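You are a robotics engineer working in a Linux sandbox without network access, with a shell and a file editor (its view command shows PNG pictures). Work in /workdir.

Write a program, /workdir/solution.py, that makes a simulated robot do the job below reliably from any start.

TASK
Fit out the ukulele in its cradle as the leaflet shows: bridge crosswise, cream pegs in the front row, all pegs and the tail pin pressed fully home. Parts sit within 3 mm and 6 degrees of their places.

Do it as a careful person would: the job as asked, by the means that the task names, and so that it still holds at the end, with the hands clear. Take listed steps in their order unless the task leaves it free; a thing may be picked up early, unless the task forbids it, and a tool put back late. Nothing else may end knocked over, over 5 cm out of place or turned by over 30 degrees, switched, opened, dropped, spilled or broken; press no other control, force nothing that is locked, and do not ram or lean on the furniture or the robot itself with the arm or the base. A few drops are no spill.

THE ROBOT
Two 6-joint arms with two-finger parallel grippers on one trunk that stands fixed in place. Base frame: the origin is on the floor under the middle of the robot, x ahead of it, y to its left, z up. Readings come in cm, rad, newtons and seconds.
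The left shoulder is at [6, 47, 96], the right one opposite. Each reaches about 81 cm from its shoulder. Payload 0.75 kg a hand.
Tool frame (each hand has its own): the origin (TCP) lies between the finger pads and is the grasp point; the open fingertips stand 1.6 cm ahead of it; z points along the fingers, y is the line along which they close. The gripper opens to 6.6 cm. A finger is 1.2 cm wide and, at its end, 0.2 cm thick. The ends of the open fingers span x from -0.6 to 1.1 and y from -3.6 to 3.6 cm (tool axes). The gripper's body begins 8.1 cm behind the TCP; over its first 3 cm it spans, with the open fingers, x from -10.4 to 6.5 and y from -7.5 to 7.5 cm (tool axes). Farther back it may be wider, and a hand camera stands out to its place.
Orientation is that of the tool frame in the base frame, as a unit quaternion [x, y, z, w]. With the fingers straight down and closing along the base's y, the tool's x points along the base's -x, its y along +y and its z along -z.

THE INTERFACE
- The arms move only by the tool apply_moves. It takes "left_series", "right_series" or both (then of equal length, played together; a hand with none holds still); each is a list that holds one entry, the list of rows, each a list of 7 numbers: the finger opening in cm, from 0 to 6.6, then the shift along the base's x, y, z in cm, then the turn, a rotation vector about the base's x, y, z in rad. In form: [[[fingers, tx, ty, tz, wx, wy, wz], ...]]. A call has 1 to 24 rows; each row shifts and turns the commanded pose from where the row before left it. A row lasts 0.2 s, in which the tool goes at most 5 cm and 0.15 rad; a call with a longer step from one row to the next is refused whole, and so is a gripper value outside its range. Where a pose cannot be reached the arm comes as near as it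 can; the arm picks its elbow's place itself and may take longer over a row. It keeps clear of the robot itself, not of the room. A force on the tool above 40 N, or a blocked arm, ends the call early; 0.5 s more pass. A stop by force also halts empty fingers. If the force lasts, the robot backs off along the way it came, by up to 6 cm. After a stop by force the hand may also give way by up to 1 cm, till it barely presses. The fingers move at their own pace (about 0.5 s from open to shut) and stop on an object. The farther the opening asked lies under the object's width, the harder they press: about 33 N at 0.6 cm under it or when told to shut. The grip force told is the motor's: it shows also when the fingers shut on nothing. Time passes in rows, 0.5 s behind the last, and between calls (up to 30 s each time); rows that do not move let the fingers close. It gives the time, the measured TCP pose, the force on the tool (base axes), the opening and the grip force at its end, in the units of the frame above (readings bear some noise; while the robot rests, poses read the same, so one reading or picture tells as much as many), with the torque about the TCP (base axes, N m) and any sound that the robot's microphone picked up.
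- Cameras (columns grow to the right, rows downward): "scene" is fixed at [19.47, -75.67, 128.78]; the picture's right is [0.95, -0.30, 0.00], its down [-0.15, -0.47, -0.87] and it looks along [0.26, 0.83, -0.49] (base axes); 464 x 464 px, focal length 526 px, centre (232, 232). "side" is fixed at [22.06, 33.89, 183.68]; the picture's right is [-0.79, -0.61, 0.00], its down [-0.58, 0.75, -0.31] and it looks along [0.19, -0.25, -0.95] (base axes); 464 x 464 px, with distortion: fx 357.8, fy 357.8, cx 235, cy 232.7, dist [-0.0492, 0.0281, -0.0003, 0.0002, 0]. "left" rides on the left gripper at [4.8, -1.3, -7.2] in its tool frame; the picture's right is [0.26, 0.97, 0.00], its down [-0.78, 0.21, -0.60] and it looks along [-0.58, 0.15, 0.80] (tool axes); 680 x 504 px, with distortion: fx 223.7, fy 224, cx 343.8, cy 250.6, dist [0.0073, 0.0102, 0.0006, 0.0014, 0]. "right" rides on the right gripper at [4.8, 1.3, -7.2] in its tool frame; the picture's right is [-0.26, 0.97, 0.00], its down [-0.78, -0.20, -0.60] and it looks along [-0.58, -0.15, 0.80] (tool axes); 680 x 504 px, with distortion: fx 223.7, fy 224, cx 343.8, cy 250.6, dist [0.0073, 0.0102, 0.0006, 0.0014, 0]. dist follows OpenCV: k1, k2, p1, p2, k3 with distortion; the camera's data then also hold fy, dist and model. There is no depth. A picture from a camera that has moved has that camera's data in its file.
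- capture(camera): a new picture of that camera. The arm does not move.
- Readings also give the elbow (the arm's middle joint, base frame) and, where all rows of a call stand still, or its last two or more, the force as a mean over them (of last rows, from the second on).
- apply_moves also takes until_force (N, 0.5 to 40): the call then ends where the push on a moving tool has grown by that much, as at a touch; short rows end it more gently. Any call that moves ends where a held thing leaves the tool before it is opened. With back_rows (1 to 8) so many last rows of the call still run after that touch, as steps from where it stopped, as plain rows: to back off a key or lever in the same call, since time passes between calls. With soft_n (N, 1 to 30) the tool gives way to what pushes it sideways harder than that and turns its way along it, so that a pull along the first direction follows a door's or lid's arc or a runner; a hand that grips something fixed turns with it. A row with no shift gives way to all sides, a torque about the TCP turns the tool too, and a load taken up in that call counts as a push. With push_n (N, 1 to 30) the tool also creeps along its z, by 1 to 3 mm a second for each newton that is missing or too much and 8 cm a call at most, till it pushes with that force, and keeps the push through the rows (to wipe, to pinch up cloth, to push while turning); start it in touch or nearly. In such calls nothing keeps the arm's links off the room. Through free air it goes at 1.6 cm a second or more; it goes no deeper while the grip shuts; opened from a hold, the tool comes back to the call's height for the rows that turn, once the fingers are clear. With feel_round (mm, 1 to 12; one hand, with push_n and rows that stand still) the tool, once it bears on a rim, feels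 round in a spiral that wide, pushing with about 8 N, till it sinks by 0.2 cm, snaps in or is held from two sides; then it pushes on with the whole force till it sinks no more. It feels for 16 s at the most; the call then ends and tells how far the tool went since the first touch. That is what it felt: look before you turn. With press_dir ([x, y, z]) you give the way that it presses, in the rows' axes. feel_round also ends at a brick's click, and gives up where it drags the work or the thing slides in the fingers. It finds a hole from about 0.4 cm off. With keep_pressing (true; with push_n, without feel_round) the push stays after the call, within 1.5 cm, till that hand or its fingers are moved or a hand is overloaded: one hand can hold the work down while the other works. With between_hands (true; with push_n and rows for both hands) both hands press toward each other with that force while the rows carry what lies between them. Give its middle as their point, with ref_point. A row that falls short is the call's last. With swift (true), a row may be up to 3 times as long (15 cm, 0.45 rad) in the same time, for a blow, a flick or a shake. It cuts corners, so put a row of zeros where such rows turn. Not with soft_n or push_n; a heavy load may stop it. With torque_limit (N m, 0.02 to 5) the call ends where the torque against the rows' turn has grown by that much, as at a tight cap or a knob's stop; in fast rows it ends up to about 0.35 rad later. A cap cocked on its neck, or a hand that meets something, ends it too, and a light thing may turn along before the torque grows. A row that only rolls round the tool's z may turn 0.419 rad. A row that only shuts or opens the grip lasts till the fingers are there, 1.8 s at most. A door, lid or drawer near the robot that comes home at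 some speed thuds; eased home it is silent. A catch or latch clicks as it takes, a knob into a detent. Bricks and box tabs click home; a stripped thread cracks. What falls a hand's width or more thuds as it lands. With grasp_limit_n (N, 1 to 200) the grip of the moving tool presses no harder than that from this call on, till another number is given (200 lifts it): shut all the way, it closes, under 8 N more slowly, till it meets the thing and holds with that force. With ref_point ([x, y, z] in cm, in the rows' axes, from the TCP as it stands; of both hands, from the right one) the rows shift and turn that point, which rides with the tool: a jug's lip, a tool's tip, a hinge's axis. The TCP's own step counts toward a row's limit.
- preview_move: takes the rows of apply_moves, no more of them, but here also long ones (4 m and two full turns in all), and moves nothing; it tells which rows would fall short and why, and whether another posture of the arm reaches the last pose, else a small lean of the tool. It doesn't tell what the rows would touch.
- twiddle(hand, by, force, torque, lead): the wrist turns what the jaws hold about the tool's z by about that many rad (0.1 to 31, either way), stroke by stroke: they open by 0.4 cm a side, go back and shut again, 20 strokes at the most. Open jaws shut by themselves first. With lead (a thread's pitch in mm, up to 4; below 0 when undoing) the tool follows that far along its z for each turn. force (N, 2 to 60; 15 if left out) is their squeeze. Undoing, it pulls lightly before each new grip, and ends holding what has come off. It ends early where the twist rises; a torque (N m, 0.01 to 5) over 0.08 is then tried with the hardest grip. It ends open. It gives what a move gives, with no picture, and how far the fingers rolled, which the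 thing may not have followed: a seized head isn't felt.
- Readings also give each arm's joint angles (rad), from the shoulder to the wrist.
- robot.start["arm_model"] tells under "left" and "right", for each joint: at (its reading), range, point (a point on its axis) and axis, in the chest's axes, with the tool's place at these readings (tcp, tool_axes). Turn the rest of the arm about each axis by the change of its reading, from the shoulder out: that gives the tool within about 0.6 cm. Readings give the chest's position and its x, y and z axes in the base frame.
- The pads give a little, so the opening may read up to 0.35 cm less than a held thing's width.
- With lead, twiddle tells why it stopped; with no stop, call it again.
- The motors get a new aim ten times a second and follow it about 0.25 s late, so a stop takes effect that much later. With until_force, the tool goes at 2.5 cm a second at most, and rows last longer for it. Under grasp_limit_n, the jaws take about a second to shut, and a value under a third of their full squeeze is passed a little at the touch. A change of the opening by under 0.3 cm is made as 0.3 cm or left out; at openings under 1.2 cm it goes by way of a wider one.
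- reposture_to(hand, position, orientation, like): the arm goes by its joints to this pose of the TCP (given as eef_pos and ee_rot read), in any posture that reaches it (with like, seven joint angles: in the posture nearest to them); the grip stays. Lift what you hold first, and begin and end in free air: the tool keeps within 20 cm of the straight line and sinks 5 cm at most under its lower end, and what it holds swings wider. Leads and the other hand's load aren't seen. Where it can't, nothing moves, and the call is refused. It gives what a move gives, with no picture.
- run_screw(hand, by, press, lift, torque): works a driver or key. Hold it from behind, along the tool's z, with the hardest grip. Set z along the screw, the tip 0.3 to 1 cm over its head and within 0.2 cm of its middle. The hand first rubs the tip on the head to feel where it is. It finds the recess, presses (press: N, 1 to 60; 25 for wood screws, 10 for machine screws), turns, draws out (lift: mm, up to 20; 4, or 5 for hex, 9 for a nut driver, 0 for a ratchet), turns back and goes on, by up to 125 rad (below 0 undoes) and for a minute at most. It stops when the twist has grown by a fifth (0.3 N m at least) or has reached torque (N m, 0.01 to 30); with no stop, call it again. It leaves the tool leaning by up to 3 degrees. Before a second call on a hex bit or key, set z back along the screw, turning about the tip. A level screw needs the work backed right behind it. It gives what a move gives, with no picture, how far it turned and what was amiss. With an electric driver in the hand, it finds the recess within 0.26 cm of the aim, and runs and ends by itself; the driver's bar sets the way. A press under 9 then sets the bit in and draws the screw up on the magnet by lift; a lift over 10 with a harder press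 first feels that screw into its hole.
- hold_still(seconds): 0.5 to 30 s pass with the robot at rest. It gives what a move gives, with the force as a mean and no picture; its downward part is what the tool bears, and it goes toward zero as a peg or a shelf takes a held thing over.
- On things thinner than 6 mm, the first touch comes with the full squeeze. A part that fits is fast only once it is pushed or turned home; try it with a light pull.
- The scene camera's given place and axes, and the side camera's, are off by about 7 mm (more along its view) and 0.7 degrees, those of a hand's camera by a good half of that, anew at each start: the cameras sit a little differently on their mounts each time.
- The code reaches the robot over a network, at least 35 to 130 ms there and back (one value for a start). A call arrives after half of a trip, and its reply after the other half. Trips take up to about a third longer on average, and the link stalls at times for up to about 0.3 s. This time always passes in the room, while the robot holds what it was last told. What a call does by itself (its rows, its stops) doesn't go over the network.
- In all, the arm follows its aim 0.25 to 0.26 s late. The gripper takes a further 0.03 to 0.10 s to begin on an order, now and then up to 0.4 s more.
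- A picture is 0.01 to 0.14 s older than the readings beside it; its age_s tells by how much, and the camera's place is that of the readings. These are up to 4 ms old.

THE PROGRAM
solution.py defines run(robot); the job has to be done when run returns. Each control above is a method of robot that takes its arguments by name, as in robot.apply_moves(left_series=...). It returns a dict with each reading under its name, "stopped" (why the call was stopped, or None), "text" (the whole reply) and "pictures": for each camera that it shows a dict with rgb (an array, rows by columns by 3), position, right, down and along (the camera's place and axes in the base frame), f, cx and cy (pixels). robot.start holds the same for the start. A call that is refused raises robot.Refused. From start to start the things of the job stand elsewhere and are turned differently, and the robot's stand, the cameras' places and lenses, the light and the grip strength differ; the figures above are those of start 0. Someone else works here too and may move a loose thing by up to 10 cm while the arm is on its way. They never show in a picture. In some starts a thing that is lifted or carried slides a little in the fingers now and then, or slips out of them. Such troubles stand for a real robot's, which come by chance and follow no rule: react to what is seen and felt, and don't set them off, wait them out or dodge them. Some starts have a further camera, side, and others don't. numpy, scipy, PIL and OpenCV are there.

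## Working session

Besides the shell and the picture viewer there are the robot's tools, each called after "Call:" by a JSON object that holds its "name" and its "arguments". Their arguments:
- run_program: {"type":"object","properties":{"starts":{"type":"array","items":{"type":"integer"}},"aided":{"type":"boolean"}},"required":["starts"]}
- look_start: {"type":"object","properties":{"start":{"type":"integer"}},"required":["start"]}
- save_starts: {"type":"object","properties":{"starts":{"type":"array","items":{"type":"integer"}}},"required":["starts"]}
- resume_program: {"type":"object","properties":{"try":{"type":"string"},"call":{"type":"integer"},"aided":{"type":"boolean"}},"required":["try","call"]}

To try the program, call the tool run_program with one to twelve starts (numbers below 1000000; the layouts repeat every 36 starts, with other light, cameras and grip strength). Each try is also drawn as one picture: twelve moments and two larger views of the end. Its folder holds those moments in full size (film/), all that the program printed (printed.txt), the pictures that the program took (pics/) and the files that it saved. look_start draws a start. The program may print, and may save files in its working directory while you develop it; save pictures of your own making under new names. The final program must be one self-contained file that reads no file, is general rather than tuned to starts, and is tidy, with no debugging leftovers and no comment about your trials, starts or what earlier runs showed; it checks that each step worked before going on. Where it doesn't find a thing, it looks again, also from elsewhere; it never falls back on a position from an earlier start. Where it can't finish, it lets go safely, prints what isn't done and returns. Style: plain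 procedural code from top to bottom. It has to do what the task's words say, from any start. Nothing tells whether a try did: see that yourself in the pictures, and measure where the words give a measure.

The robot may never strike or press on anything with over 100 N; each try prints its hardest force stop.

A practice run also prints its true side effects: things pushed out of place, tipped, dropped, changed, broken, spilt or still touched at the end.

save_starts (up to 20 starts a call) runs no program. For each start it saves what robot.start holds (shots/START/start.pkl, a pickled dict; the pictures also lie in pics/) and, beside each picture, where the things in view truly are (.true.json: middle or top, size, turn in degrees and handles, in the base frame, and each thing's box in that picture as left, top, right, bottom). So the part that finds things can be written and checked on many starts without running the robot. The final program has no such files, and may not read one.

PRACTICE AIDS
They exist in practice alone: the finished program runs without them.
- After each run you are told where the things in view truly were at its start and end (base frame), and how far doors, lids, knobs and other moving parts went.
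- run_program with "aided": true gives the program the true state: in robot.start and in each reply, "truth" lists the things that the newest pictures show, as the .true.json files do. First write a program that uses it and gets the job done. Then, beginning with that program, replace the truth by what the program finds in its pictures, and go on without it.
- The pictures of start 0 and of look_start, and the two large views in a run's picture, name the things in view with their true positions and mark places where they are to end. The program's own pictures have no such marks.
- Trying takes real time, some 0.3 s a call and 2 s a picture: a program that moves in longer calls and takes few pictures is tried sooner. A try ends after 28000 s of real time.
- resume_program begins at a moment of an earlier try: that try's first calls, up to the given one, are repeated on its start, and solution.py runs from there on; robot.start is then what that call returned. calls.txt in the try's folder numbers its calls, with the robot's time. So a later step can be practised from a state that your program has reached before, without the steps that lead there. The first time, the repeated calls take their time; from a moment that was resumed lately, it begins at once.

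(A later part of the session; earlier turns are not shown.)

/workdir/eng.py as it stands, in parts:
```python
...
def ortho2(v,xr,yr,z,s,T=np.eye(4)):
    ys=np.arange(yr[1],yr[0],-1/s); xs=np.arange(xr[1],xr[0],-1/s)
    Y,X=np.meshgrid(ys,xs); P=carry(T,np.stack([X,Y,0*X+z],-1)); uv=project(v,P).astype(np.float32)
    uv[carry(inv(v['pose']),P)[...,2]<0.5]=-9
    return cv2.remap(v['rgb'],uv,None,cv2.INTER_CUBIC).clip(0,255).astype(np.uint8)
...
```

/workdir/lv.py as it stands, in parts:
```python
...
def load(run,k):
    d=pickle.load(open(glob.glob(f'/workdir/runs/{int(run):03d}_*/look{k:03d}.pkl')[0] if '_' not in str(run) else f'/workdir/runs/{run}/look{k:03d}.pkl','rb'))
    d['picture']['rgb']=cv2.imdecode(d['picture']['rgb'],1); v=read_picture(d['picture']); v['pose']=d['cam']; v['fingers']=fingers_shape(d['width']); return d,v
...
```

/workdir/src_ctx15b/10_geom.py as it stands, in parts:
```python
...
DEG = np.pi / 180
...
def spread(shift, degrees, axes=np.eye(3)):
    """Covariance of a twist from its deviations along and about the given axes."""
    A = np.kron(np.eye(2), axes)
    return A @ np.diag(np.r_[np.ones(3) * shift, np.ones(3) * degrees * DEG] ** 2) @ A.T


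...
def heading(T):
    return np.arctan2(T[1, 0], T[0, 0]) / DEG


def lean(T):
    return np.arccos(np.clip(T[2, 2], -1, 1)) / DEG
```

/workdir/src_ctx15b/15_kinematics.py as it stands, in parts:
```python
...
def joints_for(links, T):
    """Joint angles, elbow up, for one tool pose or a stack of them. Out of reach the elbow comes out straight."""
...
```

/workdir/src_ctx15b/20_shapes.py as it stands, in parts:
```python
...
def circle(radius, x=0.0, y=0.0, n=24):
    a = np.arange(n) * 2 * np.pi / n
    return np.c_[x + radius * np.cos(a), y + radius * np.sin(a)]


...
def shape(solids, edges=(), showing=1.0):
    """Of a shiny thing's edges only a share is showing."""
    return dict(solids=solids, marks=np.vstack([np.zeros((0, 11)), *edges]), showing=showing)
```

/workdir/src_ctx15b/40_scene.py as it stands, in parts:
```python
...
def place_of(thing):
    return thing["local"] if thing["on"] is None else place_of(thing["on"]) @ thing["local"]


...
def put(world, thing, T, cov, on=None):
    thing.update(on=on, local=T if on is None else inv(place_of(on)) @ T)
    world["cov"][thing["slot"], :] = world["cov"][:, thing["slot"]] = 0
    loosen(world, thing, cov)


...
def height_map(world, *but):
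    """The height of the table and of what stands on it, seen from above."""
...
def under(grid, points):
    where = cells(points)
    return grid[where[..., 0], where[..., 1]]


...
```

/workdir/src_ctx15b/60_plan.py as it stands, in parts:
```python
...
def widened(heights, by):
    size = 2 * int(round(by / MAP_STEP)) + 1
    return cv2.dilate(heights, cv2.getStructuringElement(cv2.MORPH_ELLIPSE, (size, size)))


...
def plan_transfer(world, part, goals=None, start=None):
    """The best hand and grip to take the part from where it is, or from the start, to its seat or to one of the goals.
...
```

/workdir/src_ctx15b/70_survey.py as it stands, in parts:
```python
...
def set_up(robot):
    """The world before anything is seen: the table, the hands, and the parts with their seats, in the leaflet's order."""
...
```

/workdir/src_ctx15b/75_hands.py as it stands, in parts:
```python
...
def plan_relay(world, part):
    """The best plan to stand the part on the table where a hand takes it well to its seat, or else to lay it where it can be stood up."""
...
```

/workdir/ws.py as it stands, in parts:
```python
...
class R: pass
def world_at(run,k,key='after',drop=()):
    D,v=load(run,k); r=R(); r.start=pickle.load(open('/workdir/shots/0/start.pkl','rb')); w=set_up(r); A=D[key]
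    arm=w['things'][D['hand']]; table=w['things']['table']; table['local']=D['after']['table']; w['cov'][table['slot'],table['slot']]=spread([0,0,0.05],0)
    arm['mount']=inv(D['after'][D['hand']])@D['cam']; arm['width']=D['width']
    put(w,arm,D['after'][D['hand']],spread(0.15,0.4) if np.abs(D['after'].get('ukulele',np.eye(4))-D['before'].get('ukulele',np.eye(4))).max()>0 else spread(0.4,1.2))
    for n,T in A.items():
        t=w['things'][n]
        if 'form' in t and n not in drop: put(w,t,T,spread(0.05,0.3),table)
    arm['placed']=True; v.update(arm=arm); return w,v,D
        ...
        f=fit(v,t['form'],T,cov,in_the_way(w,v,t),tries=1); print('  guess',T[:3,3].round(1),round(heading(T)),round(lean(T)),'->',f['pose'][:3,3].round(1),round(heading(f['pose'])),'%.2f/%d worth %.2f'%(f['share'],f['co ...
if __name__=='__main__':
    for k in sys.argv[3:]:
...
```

View /workdir/v/a.png

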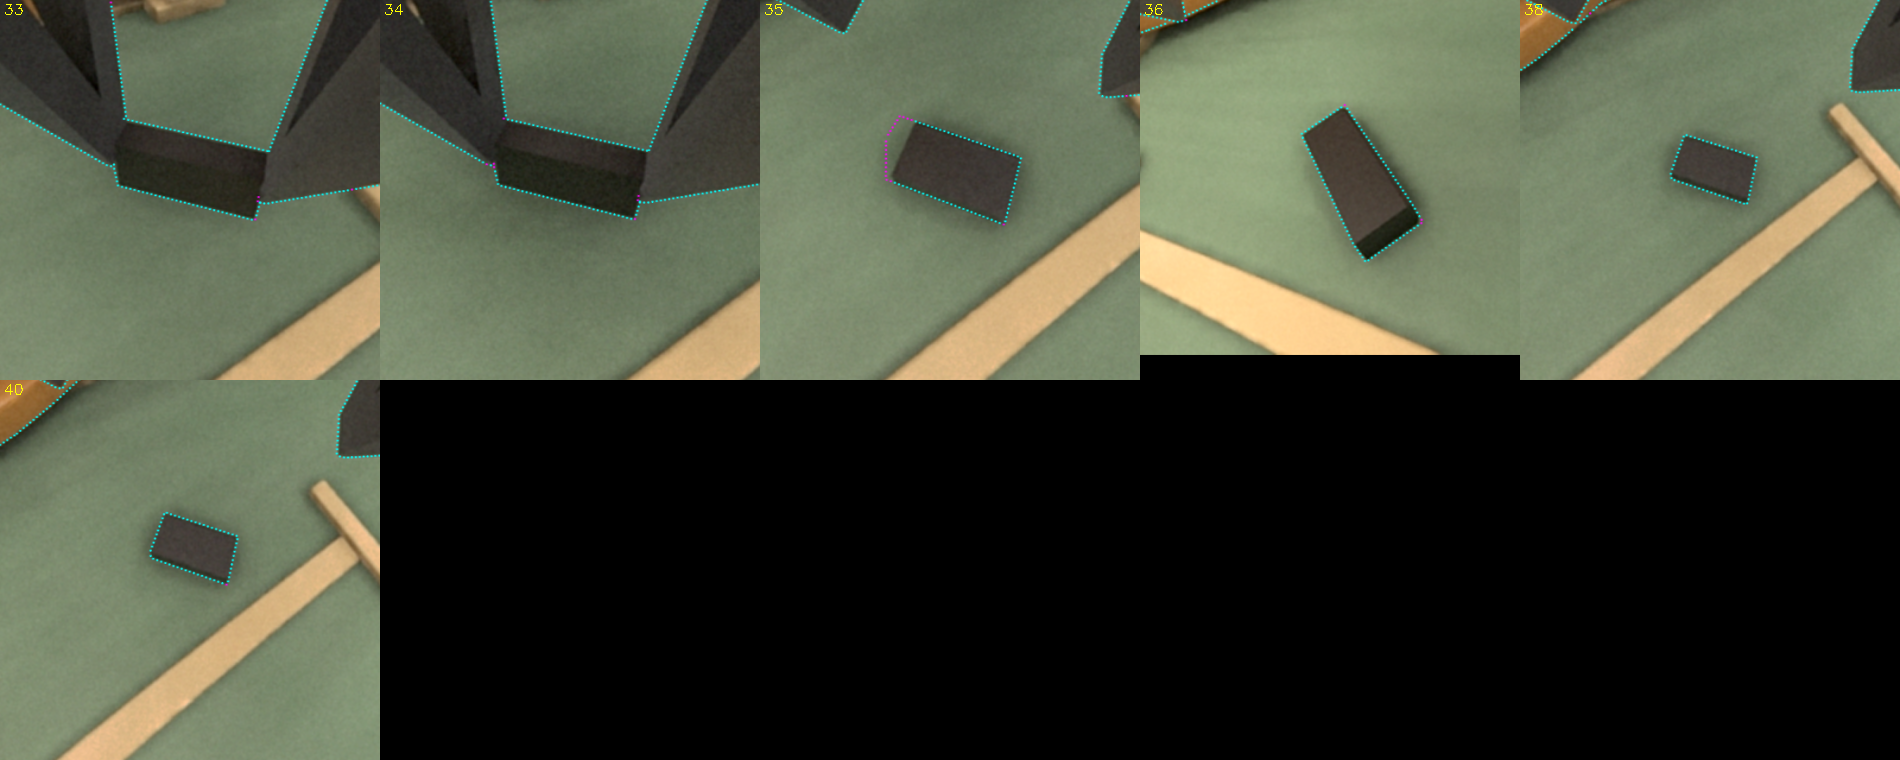

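```bash
cd /workdir && cat eng.py | head -30; cat src/40_scene.py; cat src/15_kinematics.py
```

```text
import sys,glob,time; sys.path.insert(0,'/workdir')
for _f in sorted(glob.glob('/workdir/src/[0-7]*.py')): exec(compile(open(_f).read(),_f,'exec'))
from dv import *
np.set_printoptions(precision=3,suppress=True,linewidth=170)
def vw(p):
    v=read_picture(p); R,t=camof(p); u,_,w=np.linalg.svd(R); v['pose']=pose(t,u@w); return v
def draw(v,placed,others=(),sc=2,reach=2,im=None,gamma=1):
    if im is None: im=cv2.resize((255*(v["rgb"]/255)**gamma).clip(0,255).astype(np.uint8),None,fx=sc,fy=sc,interpolation=cv2.INTER_CUBIC)
    s=edge_samples(v,placed,others,step=max(1.2,5/sc))
    if len(s['pixels']):
        o,q=find_edges(v,s,reach)
        for p,oo,qq in zip(s['pixels'],o,q):
            c=(0,255,255) if qq>0.25 and abs(oo)<1 else (255,0,255)
            cv2.circle(im,tuple(int(x) for x in np.round(((p+0.5)*sc-0.5)*16)),10,c,-1,cv2.LINE_AA,4)
    return im
def cropat(v,im,P,r,sc,size=400):
    c=(project(v,np.array(P,float))*sc).astype(int); R=int(r*sc); c=np.clip(c,0,[im.shape[1],im.shape[0]])
    im=np.pad(im,((R,R),(R,R),(0,0))); return cv2.resize(im[c[1]:c[1]+2*R,c[0]:c[0]+2*R][::-1,::-1],(size,size),interpolation=cv2.INTER_AREA)
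def ortho2(v,xr,yr,z,s,T=np.eye(4)):
    ys=np.arange(yr[1],yr[0],-1/s); xs=np.arange(xr[1],xr[0],-1/s)
    Y,X=np.meshgrid(ys,xs); P=carry(T,np.stack([X,Y,0*X+z],-1)); uv=project(v,P).astype(np.float32)
    uv[carry(inv(v['pose']),P)[...,2]<0.5]=-9
    return cv2.remap(v['rgb'],uv,None,cv2.INTER_CUBIC).clip(0,255).astype(np.uint8)
from scipy.spatial import cKDTree
def ba(build,P,free,items,reaches=(4,3,2,2),psig=0.5,say=True,eps=0.02):
    """items: list of dict(view, T, cov, others, [tie]); build(P)->shape (or build(P,item)). Refines P and each T."""
    P=dict(P); P0=dict(P); n=len(free)
    for it in items: it.setdefault('T0',it['T'].copy())
    for reach in reaches:
        H=np.eye(n)/psig**2; g=np.array([(P0[k]-P[k])/psig**2 for k in free]); keep=[]; res=[]
# ---------------------------------------------------------------- where things are, and how well that is known
# Each thing (the table and the hands too) has a pose on what carries it. One covariance spans them all.

TABLE_HEIGHT = 74.0
# By how much a thing's height (cm) and its turns about x and y (degrees) may differ from those of a way it can lie.
LEVEL, TUMBLED, LEANING = (0.02, 0.2, 0.2), (0.15, 5, 20), (0.5, 16, 16)
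MAP_CORNER, MAP_SIZE, MAP_STEP = np.array([15.0, -75.0]), (425, 750), 0.2


def add_thing(world, name, **facts):
    count = len(world["cov"])
    world["cov"] = np.pad(world["cov"], (0, 6))
    world["things"][name] = dict(name=name, slot=slice(count, count + 6), on=None, local=None, **facts)
    return world["things"][name]


def place_of(thing):
    return thing["local"] if thing["on"] is None else place_of(thing["on"]) @ thing["local"]


def known(thing):
    return thing["local"] is not None and (thing["on"] is None or known(thing["on"]))


def carrier_axes(thing):
    return np.kron(np.eye(2), np.eye(3) if thing["on"] is None else place_of(thing["on"])[:3, :3])


def loosen(world, thing, cov):
    axes = carrier_axes(thing)
    world["cov"][thing["slot"], thing["slot"]] += axes.T @ cov @ axes


def put(world, thing, T, cov, on=None):
    thing.update(on=on, local=T if on is None else inv(place_of(on)) @ T)
    world["cov"][thing["slot"], :] = world["cov"][:, thing["slot"]] = 0
    loosen(world, thing, cov)


def sway(world, thing, point):
    """How a point that rides with the thing is twisted by errors in all the poses."""
    rates = np.zeros((6, len(world["cov"])))
    while thing is not None:
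        arm = np.eye(6)
        arm[:3, 3:] = -skew(point - place_of(thing)[:3, 3])
        rates[:, thing["slot"]] = arm @ carrier_axes(thing)
        thing = thing["on"]
    return rates


def around_it(world, *but):
    return [(t["form"], place_of(t)) for t in world["things"].values() if "form" in t and known(t) and not any(t is b for b in but)]


def in_the_way(world, view, thing):
    return around_it(world, thing) + [(view["fingers"], place_of(view["arm"]))]


def doubt_of(world, view, thing):
    point = place_of(thing)[:3, 3]
    rates = sway(world, thing, point) - sway(world, view["arm"], point)
    return rates, rates @ world["cov"] @ rates.T + spread(0.005, 0.02)


def sighting(world, view, thing, slack=0, start=None, tries=3):
    return fit(view, thing["form"], place_of(thing), doubt_of(world, view, thing)[1] + slack, in_the_way(world, view, thing), start, tries)


def worth(thing, found):
    """The share of a thing's edges that were found, marked down if they are few for its size."""
    return found["share"] * min(found["count"] / max(30, 5 * np.ptp(corners_of(thing["form"]), axis=0).max()), 1)


def locate(world, view, thing, least=0.5, slack=None, start=None, loose=None):
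    """Fits a thing where it is expected, or within a slack (its own, or that of what is loose) if it fits much better there,
    and the better the less likely that is. If it is found, corrects its pose, the hand's, and all that hangs on them."""
    if not known(thing):
        return False
    found, loose = sighting(world, view, thing, start=start), loose or thing
    if slack is not None and found["share"] < 0.8:
        moved = sighting(world, view, thing, lever(slack, place_of(thing)[:3, 3] - place_of(loose)[:3, 3]), tries=thing.get("tries", 3))
        odd = max(moved["off"] - 2, 0)
        if merit(moved) > 1.35 * merit(found) and worth(thing, moved) > 0.2 + 0.2 * odd and moved["share"] > least + 0.1 * odd:
            loosen(world, loose, slack)
            found = moved
    if found["share"] < least - 0.1 * (found["count"] > 150) or found["count"] < 12:
        return False
    rates, cov = doubt_of(world, view, thing)
    seen = inv(view["pose"]) @ found["pose"]
    gain = world["cov"] @ rates.T @ np.linalg.inv(cov)
    world["cov"] -= gain @ (cov - found["cov"]) @ gain.T
    for _ in range(3):
        step = gain @ twist_to(place_of(thing), view["pose"] @ seen)
        for other in filter(known, world["things"].values()):
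            other["local"] = twisted(other["local"], step[other["slot"]])
        view["pose"] = place_of(view["arm"]) @ view["arm"]["mount"]
    return True


def cells(points):
    return np.clip(np.round((points[..., :2] - MAP_CORNER) / MAP_STEP).astype(int), 0, np.array(MAP_SIZE) - 1)


def cell_points(stride=1):
    return np.stack(np.meshgrid(*(np.arange(0, n, stride) for n in MAP_SIZE), indexing="ij"), -1) * MAP_STEP + MAP_CORNER


def height_map(world, *but):
    """The height of the table and of what stands on it, seen from above."""
    heights, points = np.full(MAP_SIZE, place_of(world["things"]["table"])[2, 3], np.float32), cell_points()
    placed, ukulele = around_it(world, *but), world["things"]["ukulele"]
    for form, T in placed + ([(leaflet_shape(), place_of(ukulele))] if known(ukulele) else []):
        for piece in form["solids"]:
            corners = cells(carry(T, piece["points"]))
            (x0, y0), (x1, y1) = corners.min(0), corners.max(0) + 1
            normals = piece["planes"][:, :3] @ T[:3, :3].T
            normals[np.abs(normals[:, 2]) < 1e-6, 2] = 1e-6
            z = -(points[x0:x1, y0:y1] @ normals[:, :2].T + piece["planes"][:, 3] - normals @ T[:3, 3]) / normals[:, 2]
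            top, bottom = z[..., normals[:, 2] > 0].min(-1), z[..., normals[:, 2] < 0].max(-1)
            heights[x0:x1, y0:y1] = np.maximum(heights[x0:x1, y0:y1], np.where(top > bottom, top, 0))
    return heights


def under(grid, points):
    where = cells(points)
    return grid[where[..., 0], where[..., 1]]


def corners_of(form):
    return np.vstack([piece["points"] for piece in form["solids"]])


def lying(thing, degrees):
    """The thing turned about x and set down, with the middle of its first piece over the origin."""
    T = spin("x", degrees)
    middle = carry(T, thing["form"]["solids"][0]["middle"])
    return shifted(T, [-middle[0], -middle[1], thing.get("raised", 0) - carry(T, corners_of(thing["form"]))[:, 2].min()])


def probes_of(form, T):
    """Points on top of a shape with their paints, and points just outside it at its foot and at its top."""
    corners, dice = carry(T, corners_of(form)), np.random.default_rng(0)
    gap = 0.5 + 0.03 * np.ptp(corners[:, :2], axis=0).max()
    points = dice.uniform(corners[:, :2].min(0) - gap, corners[:, :2].max(0) + gap, (900, 2))
    above = pose([0, 0, 500], about(0, np.pi))
    depth, paints = cast(np.c_[points * [1, -1] / 500, np.ones(len(points))], pieces_of(dict(pose=above), [(form, T)]))
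    on = np.isfinite(depth)
    away = np.linalg.norm(points[:, None] - points[on], axis=-1).min(1)
    ring = points[(away > 0.6 * gap) & (away < 1.2 * gap)][:40]
    rows = np.concatenate([np.flatnonzero(on & (paints == paint))[:40] for paint in np.unique(paints[on])])
    return np.c_[points, 500 - depth][rows], paints[rows], [at_height(ring, z) for z in (corners[:, 2].min(), corners[:, 2].max())]


def ground_in(view, others):
    """Where the picture shows the table, or other things that are known to stand there."""
    covered = np.zeros(view["rgb"].shape[:2], np.float32)
    for piece, T in pieces_of(view, others):
        points = carry(T, piece["points"])
        if points[:, 2].min() > 0.5:
            cv2.fillConvexPoly(covered, cv2.convexHull(to_pixels(view, flatten(points)).clip(-2000, 2000).astype(np.int32)), 0.7)
    return np.maximum(paint_map(view, PAINT["table"]), covered)


def guesses(world, view, thing, heights, ground):
    """Poses at which the picture has the thing's paints and the ground round them, the likeliest few for each way it can lie."""
    others, best = in_the_way(world, view, thing), []
    first = thing["form"]["solids"][0]
    size = np.ptp(corners_of(thing["form"])[:, :2], axis=0).max()
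    spots = cell_points(2 + int(size / 12)).reshape(-1, 2)
    spots = np.c_[spots, under(heights, spots)]
    spots = spots[spots[:, 2] < heights.min() + (7 if "hand" in thing else 1)]
    bare = paint_map(view, PAINT["table"])
    for tip, period in thing["lies"][:None if world["begun"] else 1]:
        base, paint = lying(thing, tip), thing["form"]["solids"][-1 if tip else 0]["paint"]
        shows = cv2.dilate(paint_map(view, paint, 1.5), np.ones((9, 9))) * (1 - bare) > 0.3
        middles = spots + carry(base, first["middle"])
        pixels, ahead = project(view, middles), carry(inv(view["pose"]), middles)
        sight = np.minimum(45 + size, 3 * (view["pose"][2, 3] - middles[:, 2]))
        rows = np.flatnonzero(in_frame(view, pixels, 20) & (ahead[:, 2] > 3) & (np.linalg.norm(ahead, axis=1) < sight))
        rows = rows[shows[tuple(pixels[rows].round().astype(int).T[::-1])]]
        depth, cover = cast(ahead[rows] / ahead[rows, 2:], pieces_of(view, others))
        rows = rows[depth > ahead[rows, 2] + np.where(cover == paint, 5, 0)][:30000]
        if not len(rows):
            continue
        clear = lookup(ground, project(view, spots[rows, None] + at_height(circle(min(size / 2 + 1, 8), n=12), 0))).mean(1)
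        rows = np.random.default_rng(0).permutation(rows[clear >= min(0.5, clear.max() - 0.2)])[:1200]
        (inner, paints, outer), found, most = probes_of(thing["form"], base), [], len(best) + 5
        for yaw in np.arange(-period / 2, period / 2, np.clip(300 / size, 5, 20)):
            R = spin("z", yaw)
            inside = project(view, spots[rows, None] + carry(R, inner))
            outside = [project(view, spots[rows, None] + carry(R, ring)) for ring in outer]
            score = sum(lookup(paint_map(view, p), inside[:, paints == p], cv2.BORDER_CONSTANT).sum(1) for p in set(paints)) / len(paints)
            ringed = np.maximum(*(lookup(ground, ring) for ring in outside)).mean(1)
            score += ringed - (ringed < 0.25) - lookup(bare, inside).mean(1)
            found += [(score[k], shifted(R @ base, spots[rows[k]])) for k in np.argsort(-score)[:12]]
        for score, T in sorted(found, key=lambda pair: -pair[0]):
            if score > 0.8 and len(best) < most and all(np.any(apart(T, other) > [1 + size / 25, 40]) for other in best):
                best.append(T)
    return best


def standing_out(view, form, T, ground):
    """By how much more the picture has a shape's paints just inside its outline than outside it. That is marked down
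    if the ground shows on one side of it only, as along the table's edge, and is naught if the fingers hide much of it."""
    s, whole = (edge_samples(view, [(shape(form["solids"]), T)], others) for others in ([(view["fingers"], place_of(view["arm"]))], ()))
    if len(s["pixels"]) <= 0.6 * len(whole["pixels"]):
        return 0.0
    sides = np.array([s["pixels"] + gap * s["outward"] for gap in (-2, 5)])
    inside, outside = sum(lookup(paint_map(view, p), sides[:, s["inside"] == p]).sum(1) for p in set(s["inside"]))
    groundless = np.maximum(1 - lookup(ground, np.array([s["pixels"] + gap * s["outward"] for gap in (6, 12)])).max(0) / 0.7, 0)
    return (inside - outside - 1.5 * np.linalg.norm(groundless @ s["outward"])) / len(s["pixels"])


def search(world, view, thing, least=0.65):
    """Looks for a thing anywhere in the picture: resting flat or in its seat, or, if that fits much worse, leaning or on its head."""
    table, best = world["things"]["table"], None
    heights = height_map(world, thing, *(part for part in world["parts"] if np.ptp(corners_of(part["form"])) < 6))
    size, others = np.ptp(corners_of(thing["form"])), in_the_way(world, view, thing)
    rough, ground = 0.4 + size / 40, ground_in(view, others)
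    tried = [T for T in guesses(world, view, thing, heights, ground)
             if all(np.linalg.norm(T[:2, 3] - place[:2]) > 3 + size / 2 for place in thing.get("not at", ()))]
    if "hand" in thing and known(thing["host"]):
        tried += list(twins(thing, place_of(thing["host"]) @ thing["seat"])[:4])
    for leaning in (False, True)[:1 + ("hand" in thing)]:
        for T in tried if least < 0.9 else ():
            slant = LEANING if leaning else thing.get("slant", TUMBLED if 45 < lean(T) < 135 and is_round(thing) else LEVEL)
            camera = sway(world, table, T[:3, 3]) - sway(world, view["arm"], T[:3, 3])
            cov = spread([rough, rough, slant[0]], [*slant[1:], 10], about(2, heading(T) * DEG)) + camera @ world["cov"] @ camera.T
            found = fit(view, thing["form"], T, cov, others, tries=1)
            if 0.35 < found["share"] < 0.75:
                found = fit(view, thing["form"], T, cov, others)
            middle = carry(found["pose"], thing["form"]["solids"][0]["middle"])
            score = worth(thing, found) - 0.25 * (lean(T) > 135) - max(0.5 - standing_out(view, thing["form"], found["pose"], ground), 0)
            if score > least and under(heights, middle) < max(middle[2], under(heights, T[:3, 3]) + 0.1):
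                best, least = (T, found["pose"], slant), score
        least += 0.12
    return best is not None and settle_on(world, view, thing, *best)


def settle_on(world, view, thing, guess, seen, slant):
    """Enters a thing that rests on its support like the guess and shows in the picture at the pose seen."""
    T = twisted(guess, twist_to(guess, seen) * [1, 1, 0, 0, 0, 1])
    put(world, thing, T, spread([5, 5, slant[0]], [*slant[1:], 30], about(2, heading(T) * DEG)), world["things"]["table"])
    return locate(world, view, thing, start=seen)


def edges_due(view, thing, others):
    return len(edge_samples(view, [(thing["form"], place_of(thing))], others, 2.5)["pixels"])


def in_plain_view(world, view, thing):
    shown, whole = (edges_due(view, thing, others) for others in (in_the_way(world, view, thing), ()))
    return shown > max(30, 0.6 * whole) and in_frame(view, project(view, place_of(thing)[:3, 3]), 25)


def vacated(view, thing):
    """Whether the picture shows the bare table where the thing should be."""
    middles = carry(place_of(thing), [piece["middle"] for piece in thing["form"]["solids"]])
    return lookup(paint_map(view, PAINT["table"], 1.5), project(view, middles)[None]).mean() > 0.5


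def review(world, view, thing):
    """Checks a thing's place against the picture, and searches the picture for it if it is unknown or not where it was."""
    there = worth(thing, sighting(world, view, thing)) if known(thing) else 0
    if there < 0.7 and (not known(thing) or in_plain_view(world, view, thing)):
        if search(world, view, thing, max(0.65, there + 0.12)):
            return True
        if there < 0.5 and known(thing) and vacated(view, thing):
            thing["local"] = None
    return locate(world, view, thing)


# ---------------------------------------------------------------- arm kinematics

TURNING = [0, 1, 3, 4, 5, 6]
WRIST_AXES = np.array([[0.0, 0.0, 1.0], [0.0, 1.0, 0.0], [-1.0, 0.0, 0.0]])


def about(axis, angles):
    return turn(np.multiply.outer(angles, np.eye(3)[axis]))


def links_of(start, hand):
    """Lengths and joint limits of an arm, from the robot's own model."""
    model = start["arm_model"][hand]
    points, at = np.array(model["point"]), np.array(model["at"])
    upper, ahead = points[3] - points[1], np.cross(model["axis"][1], UP)
    return dict(shoulder=points[1] + start["chest position"], upper=np.linalg.norm(upper),
                rest=np.arctan2(upper[2], upper @ ahead) + at[1], fore=np.linalg.norm(points[5] - points[3]),
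                hand=np.linalg.norm(model["tcp"] - points[5]), sense=model["axis"][0][2], limits=np.array(model["range"])[TURNING])


def skeleton(links, q):
    """The tool's pose, and a point and the direction of each joint's axis."""
    s = links["sense"]
    waist = about(2, s * q[0])
    fore = waist @ about(1, q[1] + q[2] - np.pi / 2) @ about(0, s * q[3])
    hand = fore @ about(1, q[4]) @ about(0, s * q[5])
    elbow = links["shoulder"] + links["upper"] * (waist @ about(1, q[1] - links["rest"]))[:, 0]
    wrist = elbow + links["fore"] * fore[:, 0]
    points = np.array([links["shoulder"], links["shoulder"], elbow, wrist, wrist, wrist])
    axes = np.array([s * UP, waist[:, 1], waist[:, 1], s * fore[:, 0], fore[:, 1], s * hand[:, 0]])
    return pose(wrist + links["hand"] * hand[:, 0], hand @ WRIST_AXES), points, axes


def tool_at(links, q):
    return skeleton(links, q)[0]


def within_reach(links, q, bend):
    """The joints inside their limits, the hand drawn in till the elbow has that bend at least."""
    q = q + max(0, bend - q[2]) * np.array([0, -0.5, 1, 0, -0.5, 0])
    return np.clip(q, links["limits"][:, 0] + 0.04, links["limits"][:, 1] - 0.04)


def joints_for(links, T):
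    """Joint angles, elbow up, for one tool pose or a stack of them. Out of reach the elbow comes out straight."""
    s, a, b = links["sense"], links["upper"], links["fore"]
    wrist = T[..., :3, 3] - links["hand"] * T[..., :3, 2] - links["shoulder"]
    far = np.linalg.norm(wrist, axis=-1)
    bearing, rise = np.arctan2(wrist[..., 1], wrist[..., 0]), np.arcsin(wrist[..., 2] / far)
    upper = rise + np.arccos(np.clip((a * a + far * far - b * b) / (2 * a * far), -1, 1))
    fore = rise - np.arccos(np.clip((b * b + far * far - a * a) / (2 * b * far), -1, 1))
    M = np.swapaxes(about(2, bearing) @ about(1, -fore), -1, -2) @ T[..., :3, :3] @ WRIST_AXES.T
    shoulder = links["rest"] - upper
    return np.stack([s * bearing, shoulder, np.pi / 2 - fore - shoulder, s * np.arctan2(M[..., 1, 0], -M[..., 2, 0]),
                     np.arccos(np.clip(M[..., 0, 0], -1, 1)), s * np.arctan2(M[..., 0, 1], M[..., 0, 2])], -1)
```

```bash
cd /workdir && cat > t88.py <<'EOF'
"""t88.py RUN LOOK NAME : replays the choice of plan, with spots by geometry"""
from lv import *
import ws
for _f in ['/workdir/src/80_job.py']: exec(compile(open(_f).read(),_f,'exec'))
def geo_spots(world, arm, part):
    H=height_map(world,part); level=place_of(world['things']['table'])[2,3]
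    spots=np.array([(x,y,level) for x in range(30,56,2) for y in range(-24,25,2)])
    room=np.linalg.norm(part['foot'],axis=1).max()+2.2
    ok=(under(widened(H,room),spots)<level+0.1)&(spots[:,0]-room>EDGE)
    order,chosen=np.argsort(np.linalg.norm(spots[:,:2]-[42,0],axis=1)+10*(spots[:,0]<EDGE+8)),[]
    for spot in spots[order[ok[order]]]:
        chosen+=[spot]*all(np.linalg.norm(spot-o)>5 for o in chosen)
    return chosen
EDGE=38
def world_of(run,k):
    D,v=load(run,k); r=ws.R(); r.start=pickle.load(open('/workdir/shots/0/start.pkl','rb')); w=set_up(r); A=D['after']
    table=w['things']['table']; table['local']=A['table']
    for n,T in A.items():
        t=w['things'][n]
        if 'form' in t: put(w,t,T,spread(0.05,0.3),table)
        elif 'links' in t and n==D['hand']:
            t['q']=D['q']; t['local']=T
    return w
def tell(plan):
    if 'arm' not in plan: return 'none'
    a,b=plan['start']@plan['grip'],plan['goal']@plan['grip']
    tl=lambda T:np.arcsin(-T[2,0])/DEG
    return '%s cost %.1f w %.1f tilt %.0f -> %.0f goal %s lean %.0f yaw %.0f q %s %s'%(plan['arm']['name'],plan['cost'],plan['width'],tl(a),tl(b),plan['goal'][:3,3].round(1),lean(plan['goal']),heading(plan['goal']),joints_for(plan['arm']['links'],a).round(2),joints_for(plan['arm']['links'],b).round(2))
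if __name__=='__main__':
    bare_spots=geo_spots
    w=world_of(sys.argv[1],int(sys.argv[2])); p=w['things'][sys.argv[3].replace('_',' ')]
    print(place_of(p).round(2), heading(place_of(p)), place_of(w['things']['ukulele'])[:3,3]); print(np.array(geo_spots(w,None,p))[:,:2].tolist())
    print('direct',tell(plan_transfer(w,p))); t=time.time(); print('relay',tell(plan_relay(w,p)),time.time()-t)
EOF
python3 t88.py 044_start288 40 nut; python3 t88.py 044_start290 66 nut; python3 t88.py 044_start294 25 nut; rm -f v/a.png; python3 t60.py 044_start288/39 044_start288/41 044_start290/65 044_start294/26 044_start294/28 044_start294/29
```

```text
[[ 0.74 -0.    0.67 47.34]
 [ 0.67 -0.   -0.74  4.65]
 [ 0.    1.    0.   74.38]
 [ 0.    0.    0.    1.  ]] 42.31842388032766 [61.819 21.889 77.768]
[[46.0, 0.0], [46.0, 6.0], [46.0, -6.0], [52.0, 0.0], [52.0, -6.0], [52.0, 6.0], [46.0, 12.0], [52.0, 12.0], [54.0, -12.0], [48.0, 18.0], [46.0, 24.0]]
direct right cost 268.8 w 0.8 tilt 0 -> 36 goal [ 61.8 -10.   77.4] lean 6 yaw 180 q [ 0.58  1.41  0.92  1.96  1.19 -0.84] [ 0.72  1.07  0.78 -0.58  0.91  0.97]
[[  0.41   0.    -0.91  49.29]
 [ -0.91   0.    -0.41 -10.97]
 [  0.     1.     0.    74.45]
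 [  0.     0.     0.     1.  ]] -65.84032833094157 [60.069 21.981 77.853]
[[46.0, 0.0], [46.0, 6.0], [46.0, -6.0], [52.0, 0.0], [52.0, -6.0], [52.0, 6.0], [46.0, 12.0], [52.0, -12.0], [46.0, 18.0], [46.0, 24.0]]
direct right cost 134.8 w 0.8 tilt 0 -> 51 goal [59.9 -9.9 77.5] lean 6 yaw 180 q [0.36 1.15 1.64 2.1  1.39 1.87] [ 0.8   0.95  1.16 -1.14  0.7   1.56]
[[  0.66   0.    -0.75  51.89]
 [ -0.75  -0.    -0.66 -12.68]
 [ -0.     1.    -0.    74.56]
 [  0.     0.     0.     1.  ]] -48.33078215688752 [55.934  7.544 77.957]
[[46.0, -2.0], [46.0, -8.0], [44.0, 4.0], [46.0, -14.0], [46.0, 18.0], [46.0, -20.0], [44.0, 12.0]]
direct right cost 26.4 w 3.6 tilt -30 -> 56 goal [ 55.7 -24.3  77.5] lean 6 yaw 179 q [0.62 0.71 1.67 0.22 0.25 2.83] [ 0.1   0.9   1.34  1.12  1.17 -2.04]Traceback (most recent call last):
  File "/workdir/src/50_arm.py", line 153, in regain
    note(world, world["robot"].reposture_to(hand=arm["name"], position=T[:3, 3].tolist(), like=np.insert(aim, 2, 0).tolist(),
                ^^^^^^^^^^^^^^^^^^^^^^^^^^^
AttributeError: 'R' object has no attribute 'reposture_to'

During handling of the above exception, another exception occurred:

Traceback (most recent call last):
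  File "/workdir/t88.py", line 33, in <module>
    print('direct',tell(plan_transfer(w,p))); t=time.time(); print('relay',tell(plan_relay(w,p)),time.time()-t)
                                                                                ~~~~~~~~~~^^^^^
  File "/workdir/src/75_hands.py", line 379, in plan_relay
    spots, best = bare_spots(world, reach_for(world["arms"], place_of(part)[:3, 3])[0], part), dict(cost=np.inf)
                  ~~~~~~~~~~^^^^^^^^^^^^^^^^^^^^^^^^^^^^^^^^^^^^^^^^^^^^^^^^^^^^^^^^^^^^^^^^^
  File "/workdir/src/75_hands.py", line 358, in bare_spots
    call_up(world, arm)
    ~~~~~~~^^^^^^^^^^^^
  File "/workdir/src/70_survey.py", line 20, in call_up
    park(world, other)
    ~~~~^^^^^^^^^^^^^^
  File "/workdir/src/70_survey.py", line 12, in park
    travel(world, arm, pointing(arm, *PARKED[arm["name"]]))
    ~~~~~~^^^^^^^^^^^^^^^^^^^^^^^^^^^^^^^^^^^^^^^^^^^^^^^^^
  File "/workdir/src/60_plan.py", line 137, in travel
    regain(world, arm)
    ~~~~~~^^^^^^^^^^^^
  File "/workdir/src/50_arm.py", line 156, in regain
    except world["robot"].Refused:
           ^^^^^^^^^^^^^^^^^^^^^^
AttributeError: 'R' object has no attribute 'Refused'
Traceback (most recent call last):
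  File "/workdir/src/50_arm.py", line 153, in regain
    note(world, world["robot"].reposture_to(hand=arm["name"], position=T[:3, 3].tolist(), like=np.insert(aim, 2, 0).tolist(),
                ^^^^^^^^^^^^^^^^^^^^^^^^^^^
AttributeError: 'R' object has no attribute 'reposture_to'

During handling of the above exception, another exception occurred:

Traceback (most recent call last):
  File "/workdir/t88.py", line 33, in <module>
    print('direct',tell(plan_transfer(w,p))); t=time.time(); print('relay',tell(plan_relay(w,p)),time.time()-t)
                                                                                ~~~~~~~~~~^^^^^
  File "/workdir/src/75_hands.py", line 379, in plan_relay
    spots, best = bare_spots(world, reach_for(world["arms"], place_of(part)[:3, 3])[0], part), dict(cost=np.inf)
                  ~~~~~~~~~~^^^^^^^^^^^^^^^^^^^^^^^^^^^^^^^^^^^^^^^^^^^^^^^^^^^^^^^^^^^^^^^^^
  File "/workdir/src/75_hands.py", line 358, in bare_spots
    call_up(world, arm)
    ~~~~~~~^^^^^^^^^^^^
  File "/workdir/src/70_survey.py", line 20, in call_up
    park(world, other)
    ~~~~^^^^^^^^^^^^^^
  File "/workdir/src/70_survey.py", line 12, in park
    travel(world, arm, pointing(arm, *PARKED[arm["name"]]))
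    ~~~~~~^^^^^^^^^^^^^^^^^^^^^^^^^^^^^^^^^^^^^^^^^^^^^^^^^
  File "/workdir/src/60_plan.py", line 137, in travel
    regain(world, arm)
    ~~~~~~^^^^^^^^^^^^
  File "/workdir/src/50_arm.py", line 156, in regain
    except world["robot"].Refused:
           ^^^^^^^^^^^^^^^^^^^^^^
AttributeError: 'R' object has no attribute 'Refused'
Traceback (most recent call last):
  File "/workdir/src/50_arm.py", line 153, in regain
    note(world, world["robot"].reposture_to(hand=arm["name"], position=T[:3, 3].tolist(), like=np.insert(aim, 2, 0).tolist(),
                ^^^^^^^^^^^^^^^^^^^^^^^^^^^
AttributeError: 'R' object has no attribute 'reposture_to'

During handling of the above exception, another exception occurred:

Traceback (most recent call last):
  File "/workdir/t88.py", line 33, in <module>
    print('direct',tell(plan_transfer(w,p))); t=time.time(); print('relay',tell(plan_relay(w,p)),time.time()-t)
                                                                                ~~~~~~~~~~^^^^^
  File "/workdir/src/75_hands.py", line 379, in plan_relay
    spots, best = bare_spots(world, reach_for(world["arms"], place_of(part)[:3, 3])[0], part), dict(cost=np.inf)
                  ~~~~~~~~~~^^^^^^^^^^^^^^^^^^^^^^^^^^^^^^^^^^^^^^^^^^^^^^^^^^^^^^^^^^^^^^^^^
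  File "/workdir/src/75_hands.py", line 358, in bare_spots
    call_up(world, arm)
    ~~~~~~~^^^^^^^^^^^^
  File "/workdir/src/70_survey.py", line 20, in call_up
    park(world, other)
    ~~~~^^^^^^^^^^^^^^
  File "/workdir/src/70_survey.py", line 12, in park
    travel(world, arm, pointing(arm, *PARKED[arm["name"]]))
    ~~~~~~^^^^^^^^^^^^^^^^^^^^^^^^^^^^^^^^^^^^^^^^^^^^^^^^^
  File "/workdir/src/60_plan.py", line 137, in travel
    regain(world, arm)
    ~~~~~~^^^^^^^^^^^^
  File "/workdir/src/50_arm.py", line 156, in regain
    except world["robot"].Refused:
           ^^^^^^^^^^^^^^^^^^^^^^
AttributeError: 'R' object has no attribute 'Refused'
```

View /workdir/v/a.png

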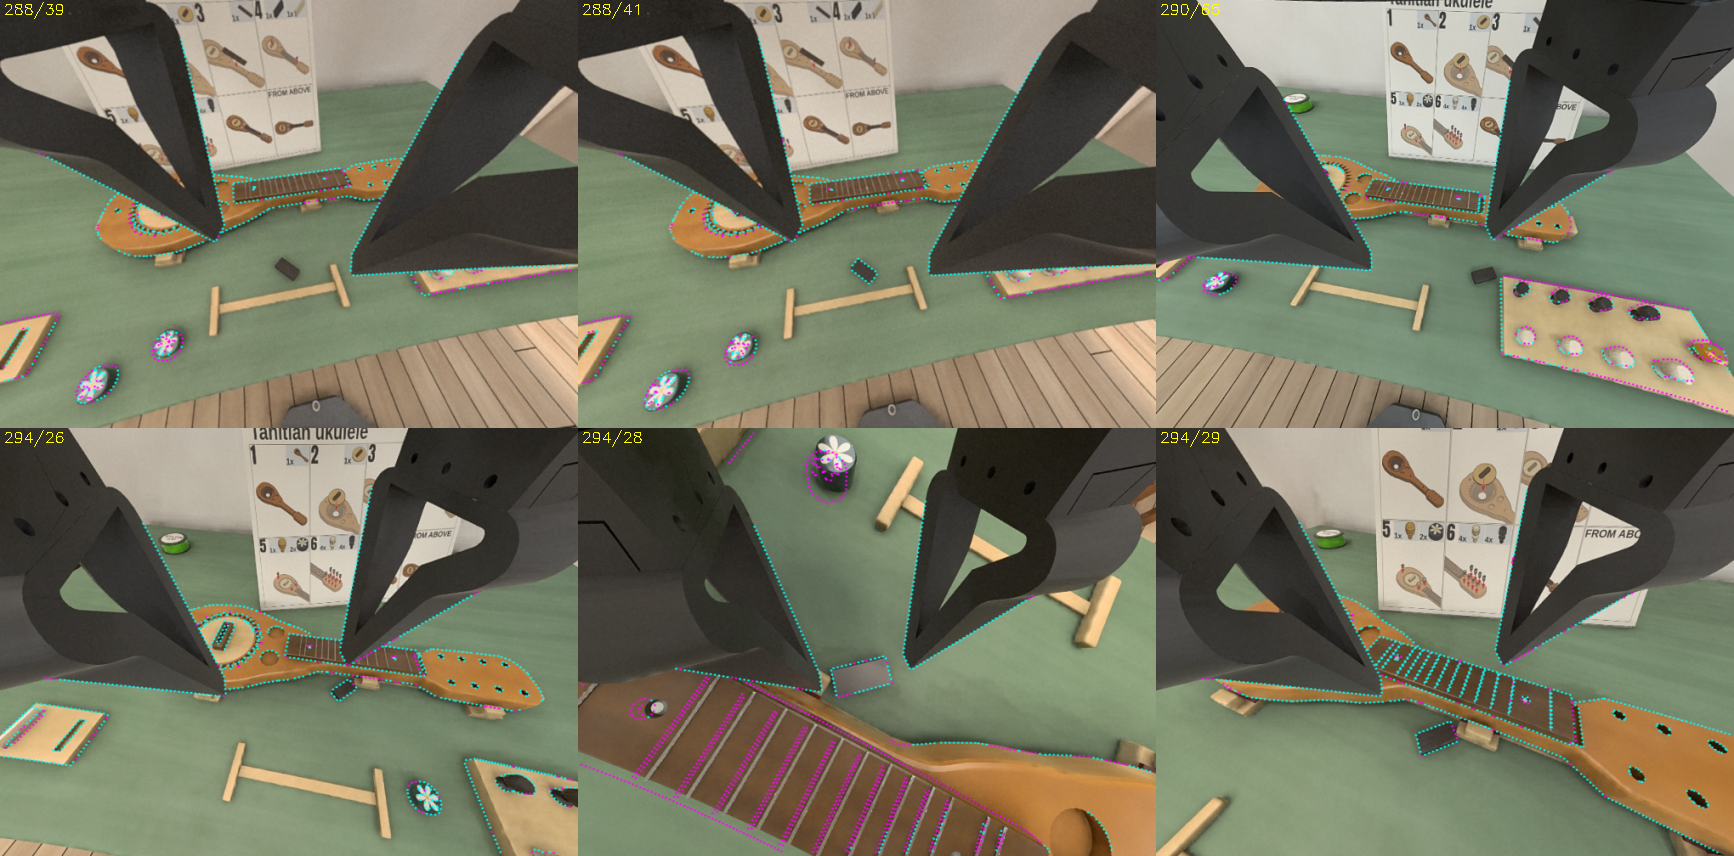

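```bash
cd /workdir && sed -i 's/^    bare_spots=geo_spots/    plan_relay.__globals__["bare_spots"]=geo_spots/' t88.py && python3 t88.py 044_start288 40 nut | tail -1; python3 t88.py 044_start290 66 nut| tail -1; python3 t88.py 044_start294 25 nut| tail -1; ls shots/0 shots/0/pics; python3 - <<'EOF'
import json,glob
for f in glob.glob('/workdir/shots/0/pics/*scene*.true.json'):
    d=json.load(open(f)); 
    for t in (d if isinstance(d,list) else d.get('things',d)): print(str(t)[:200])
EOF
```

```text
relay left cost 34.7 w 3.6 tilt 20 -> 20 goal [46.   0.9 74.4] lean 90 yaw 0 q [ 0.79  0.91  1.19  0.02  0.7  -0.05] [ 0.79  1.04  0.92  0.3   0.95 -0.93] 12.191895246505737
relay right cost 70.4 w 3.6 tilt 15 -> 15 goal [46.   0.9 74.5] lean 90 yaw 0 q [ 0.73  0.8   1.38 -0.12  0.71  0.39] [ 0.8   1.08  0.82  0.21  1.06 -0.85] 9.598996639251709
relay right cost 34.6 w 3.6 tilt -30 -> 60 goal [ 46.  -20.   74.2] lean 0 yaw 45 q [0.62 0.71 1.67 0.22 0.25 2.83] [ 0.98  0.95  1.44 -1.07  1.32  2.38] 12.161722898483276
shots/0:
pics
start.pkl

shots/0/pics:
000_left.json
000_left.png
000_left.true.json
000_right.json
000_right.png
000_right.true.json
000_scene.json
000_scene.png
000_scene.true.json
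000_side.json
000_side.png
000_side.true.json
{'name': 'round soundboard', 'centre': [57.1, 50.2, 74.9], 'size': [10.0, 10.0, 1.8], 'yaw': 24.0, 'tilt': 0, 'foot_top_z': [74.0, 75.8], 'box': [210, 154, 248, 171]}
{'name': 'cream bone saddle', 'centre': [44.0, 43.5, 75.4], 'size': [0.4, 4.4, 1.9], 'yaw': -90.0, 'tilt': 0, 'foot_top_z': [74.5, 76.4], 'box': [178, 170, 196, 177]}
{'name': 'black string nut', 'centre': [44.7, 30.6, 74.9], 'size': [0.8, 3.6, 1.8], 'yaw': -119.0, 'tilt': 0, 'foot_top_z': [74.0, 75.8], 'box': [194, 193, 210, 203]}
{'name': 'dark fretboard', 'centre': [46.8, 6.0, 75.2], 'size': [20.4, 4.2, 0.9], 'yaw': -92.0, 'tilt': 18, 'foot_top_z': [74.0, 76.3], 'box': [221, 222, 272, 281]}
{'name': 'shell medallion', 'centre': [38.5, 27.2, 74.7], 'size': [2.8, 2.8, 1.4], 'yaw': 134.0, 'tilt': 0, 'foot_top_z': [74.0, 75.4], 'box': [172, 203, 185, 214]}
{'name': 'shell medallion', 'centre': [40.4, 20.6, 74.7], 'size': [2.8, 2.8, 1.4], 'yaw': 155.0, 'tilt': 0, 'foot_top_z': [74.0, 75.4], 'box': [187, 215, 201, 227]}
{'name': 'cream tuning peg', 'centre': [42.0, -15.5, 76.3], 'size': [1.6, 1.6, 3.9], 'yaw': -90.0, 'tilt': 0, 'foot_top_z': [74.4, 78.3], 'box': [253, 305, 264, 323]}
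{'name': 'cream tuning peg', 'centre': [42.0, -20.5, 76.3], 'size': [1.6, 1.6, 3.9], 'yaw': -90.0, 'tilt': 0, 'foot_top_z': [74.4, 78.3], 'box': [264, 325, 275, 344]}
{'name': 'cream tuning peg', 'centre': [42.0, -25.5, 76.3], 'size': [1.6, 1.6, 3.9], 'yaw': -90.0, 'tilt': 0, 'foot_top_z': [74.4, 78.3], 'box': [277, 348, 289, 368]}
{'name': 'cream tuning peg', 'centre': [42.0, -30.5, 76.3], 'size': [1.6, 1.6, 3.9], 'yaw': -90.0, 'tilt': 0, 'foot_top_z': [74.4, 78.3], 'box': [290, 373, 303, 394]}
{'name': 'black tuning peg', 'centre': [47.5, -15.5, 76.3], 'size': [1.6, 1.6, 3.9], 'yaw': -90.0, 'tilt': 0, 'foot_top_z': [74.4, 78.3], 'box': [286, 299, 297, 316]}
{'name': 'black tuning peg', 'centre': [47.5, -20.5, 76.3], 'size': [1.6, 1.6, 3.9], 'yaw': -90.0, 'tilt': 0, 'foot_top_z': [74.4, 78.3], 'box': [299, 318, 310, 337]}
{'name': 'black tuning peg', 'centre': [47.5, -25.5, 76.3], 'size': [1.6, 1.6, 3.9], 'yaw': -90.0, 'tilt': 0, 'foot_top_z': [74.4, 78.3], 'box': [313, 340, 325, 359]}
{'name': 'black tuning peg', 'centre': [47.5, -30.5, 76.3], 'size': [1.6, 1.6, 3.9], 'yaw': -90.0, 'tilt': 0, 'foot_top_z': [74.4, 78.3], 'box': [329, 364, 342, 385]}
{'name': 'brass tail pin', 'centre': [44.7, -35.5, 76.0], 'size': [1.8, 1.8, 3.2], 'yaw': -90.0, 'tilt': 0, 'foot_top_z': [74.4, 77.6], 'box': [325, 400, 340, 419]}
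```

```bash
cd /workdir && for r in 03[0-9] 04[0-4]; do for d in runs/${r}_start*; do [ -f $d/log.txt ] && awk -v d=$d '/ pick /{p=$3} /set_down/{ if (p=="nut"||p=="saddle") print d,p,$0}' $d/log.txt; done; done | sed 's/runs\///; s/uku.*//' | awk '{print}' | cut -c1-130 | awk '{l=$NF; print}' | grep -v "True.*\] [0-9]\.[0-9]* *$" | tail -40; echo; for d in runs/0[34]*_start*; do [ -f $d/log.txt ] && awk '/ pick /{p=$3} /set_down/{ if (p=="nut") print}' $d/log.txt; done | wc -l
```

```text
031_start116 saddle 81 set_down True [44.19, 45.06, 75.24] [43.88, 44.93, 75.74] 89.16 
038_start222 saddle 57 set_down True [45.33, 19.33, 74.33] [45.44, 19.32, 74.45] 90.79 
038_start233 nut 108 set_down True [44.0, 0.9, 74.5] [43.73, -1.14, 74.53] 92.97 
038_start233 nut 115 set_down True [42.0, 6.9, 74.5] [41.99, 5.09, 74.44] 88.11 
039_start256 nut 43 set_down True [44.0, -11.1, 74.39] [43.94, -12.99, 74.34] 91.34 
039_start256 nut 50 set_down True [44.0, -5.1, 74.39] [43.75, -7.12, 74.33] 90.67 
039_start256 nut 57 set_down True [44.0, -11.1, 74.39] [43.76, -13.14, 74.36] 90.06 
039_start256 nut 64 set_down True [44.0, -5.1, 74.39] [43.84, -5.39, 74.47] 88.34 
039_start258 saddle 56 set_down False [44.0, 0.0, 74.13] [42.72, 11.66, 80.86] 2.02 
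039_start258 saddle 108 set_down True [40.64, 11.43, 74.34] [40.58, 11.57, 74.45] 90.13 
039_start258 saddle 177 set_down True [40.57, 11.56, 74.48] [40.59, 11.61, 74.55] 89.16 
039_start258 saddle 184 set_down True [44.0, 2.0, 74.14] [44.04, 2.09, 73.89] 10.95 
044_start288 nut 35 set_down True [48.0, 4.0, 73.98] [47.55, 4.54, 74.84] 19.16 
044_start290 nut 58 set_down False [48.14, 2.25, 73.88] [48.56, 2.59, 76.64] 3.57 
044_start290 nut 61 set_down False [42.0, -8.0, 74.05] [47.83, -10.36, 78.02] 4.19 
044_start295 nut 35 set_down True [36.0, 6.0, 73.97] [36.18, 5.66, 75.06] 1.37 nut 0.00/0 nut 0.00/0 nut 0.67/56

66
```

```bash
cd /workdir && cat > t89.py <<'EOF'
from lv import *
ims=[]
for a in sys.argv[2:]:
    run,k=a.split('/'); d,v=load(run,int(k)); T=d['after']['ukulele']
    im=ortho2(v,(-13,13),(-52,15),float(sys.argv[1]),14,T)
    for y in range(-50,15,5): cv2.line(im,(int((15-y)*14),0),(int((15-y)*14),im.shape[0]),(255,255,0) if y%10==0 else (120,120,0),1) if 0 else cv2.putText(im,str(y),(int((15-y)*14),12),0,0.4,(255,255,0))
    for y in range(-50,15,5):
        for x in range(-10,11,5): cv2.circle(im,(int((15-y)*14),int((13-x)*14)),2,(0,255,255),-1)
    ims.append(im)
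cv2.imwrite('/workdir/v/a.png',np.vstack([np.hstack(ims[i:i+2]) for i in range(0,len(ims),2)])[...,::-1])
EOF
rm -f v/a.png; python3 t89.py -2.5 044_start294/0 044_start294/4 044_start294/26 044_start294/29 044_start288/39 044_start290/65
```

```text
(no output)
```

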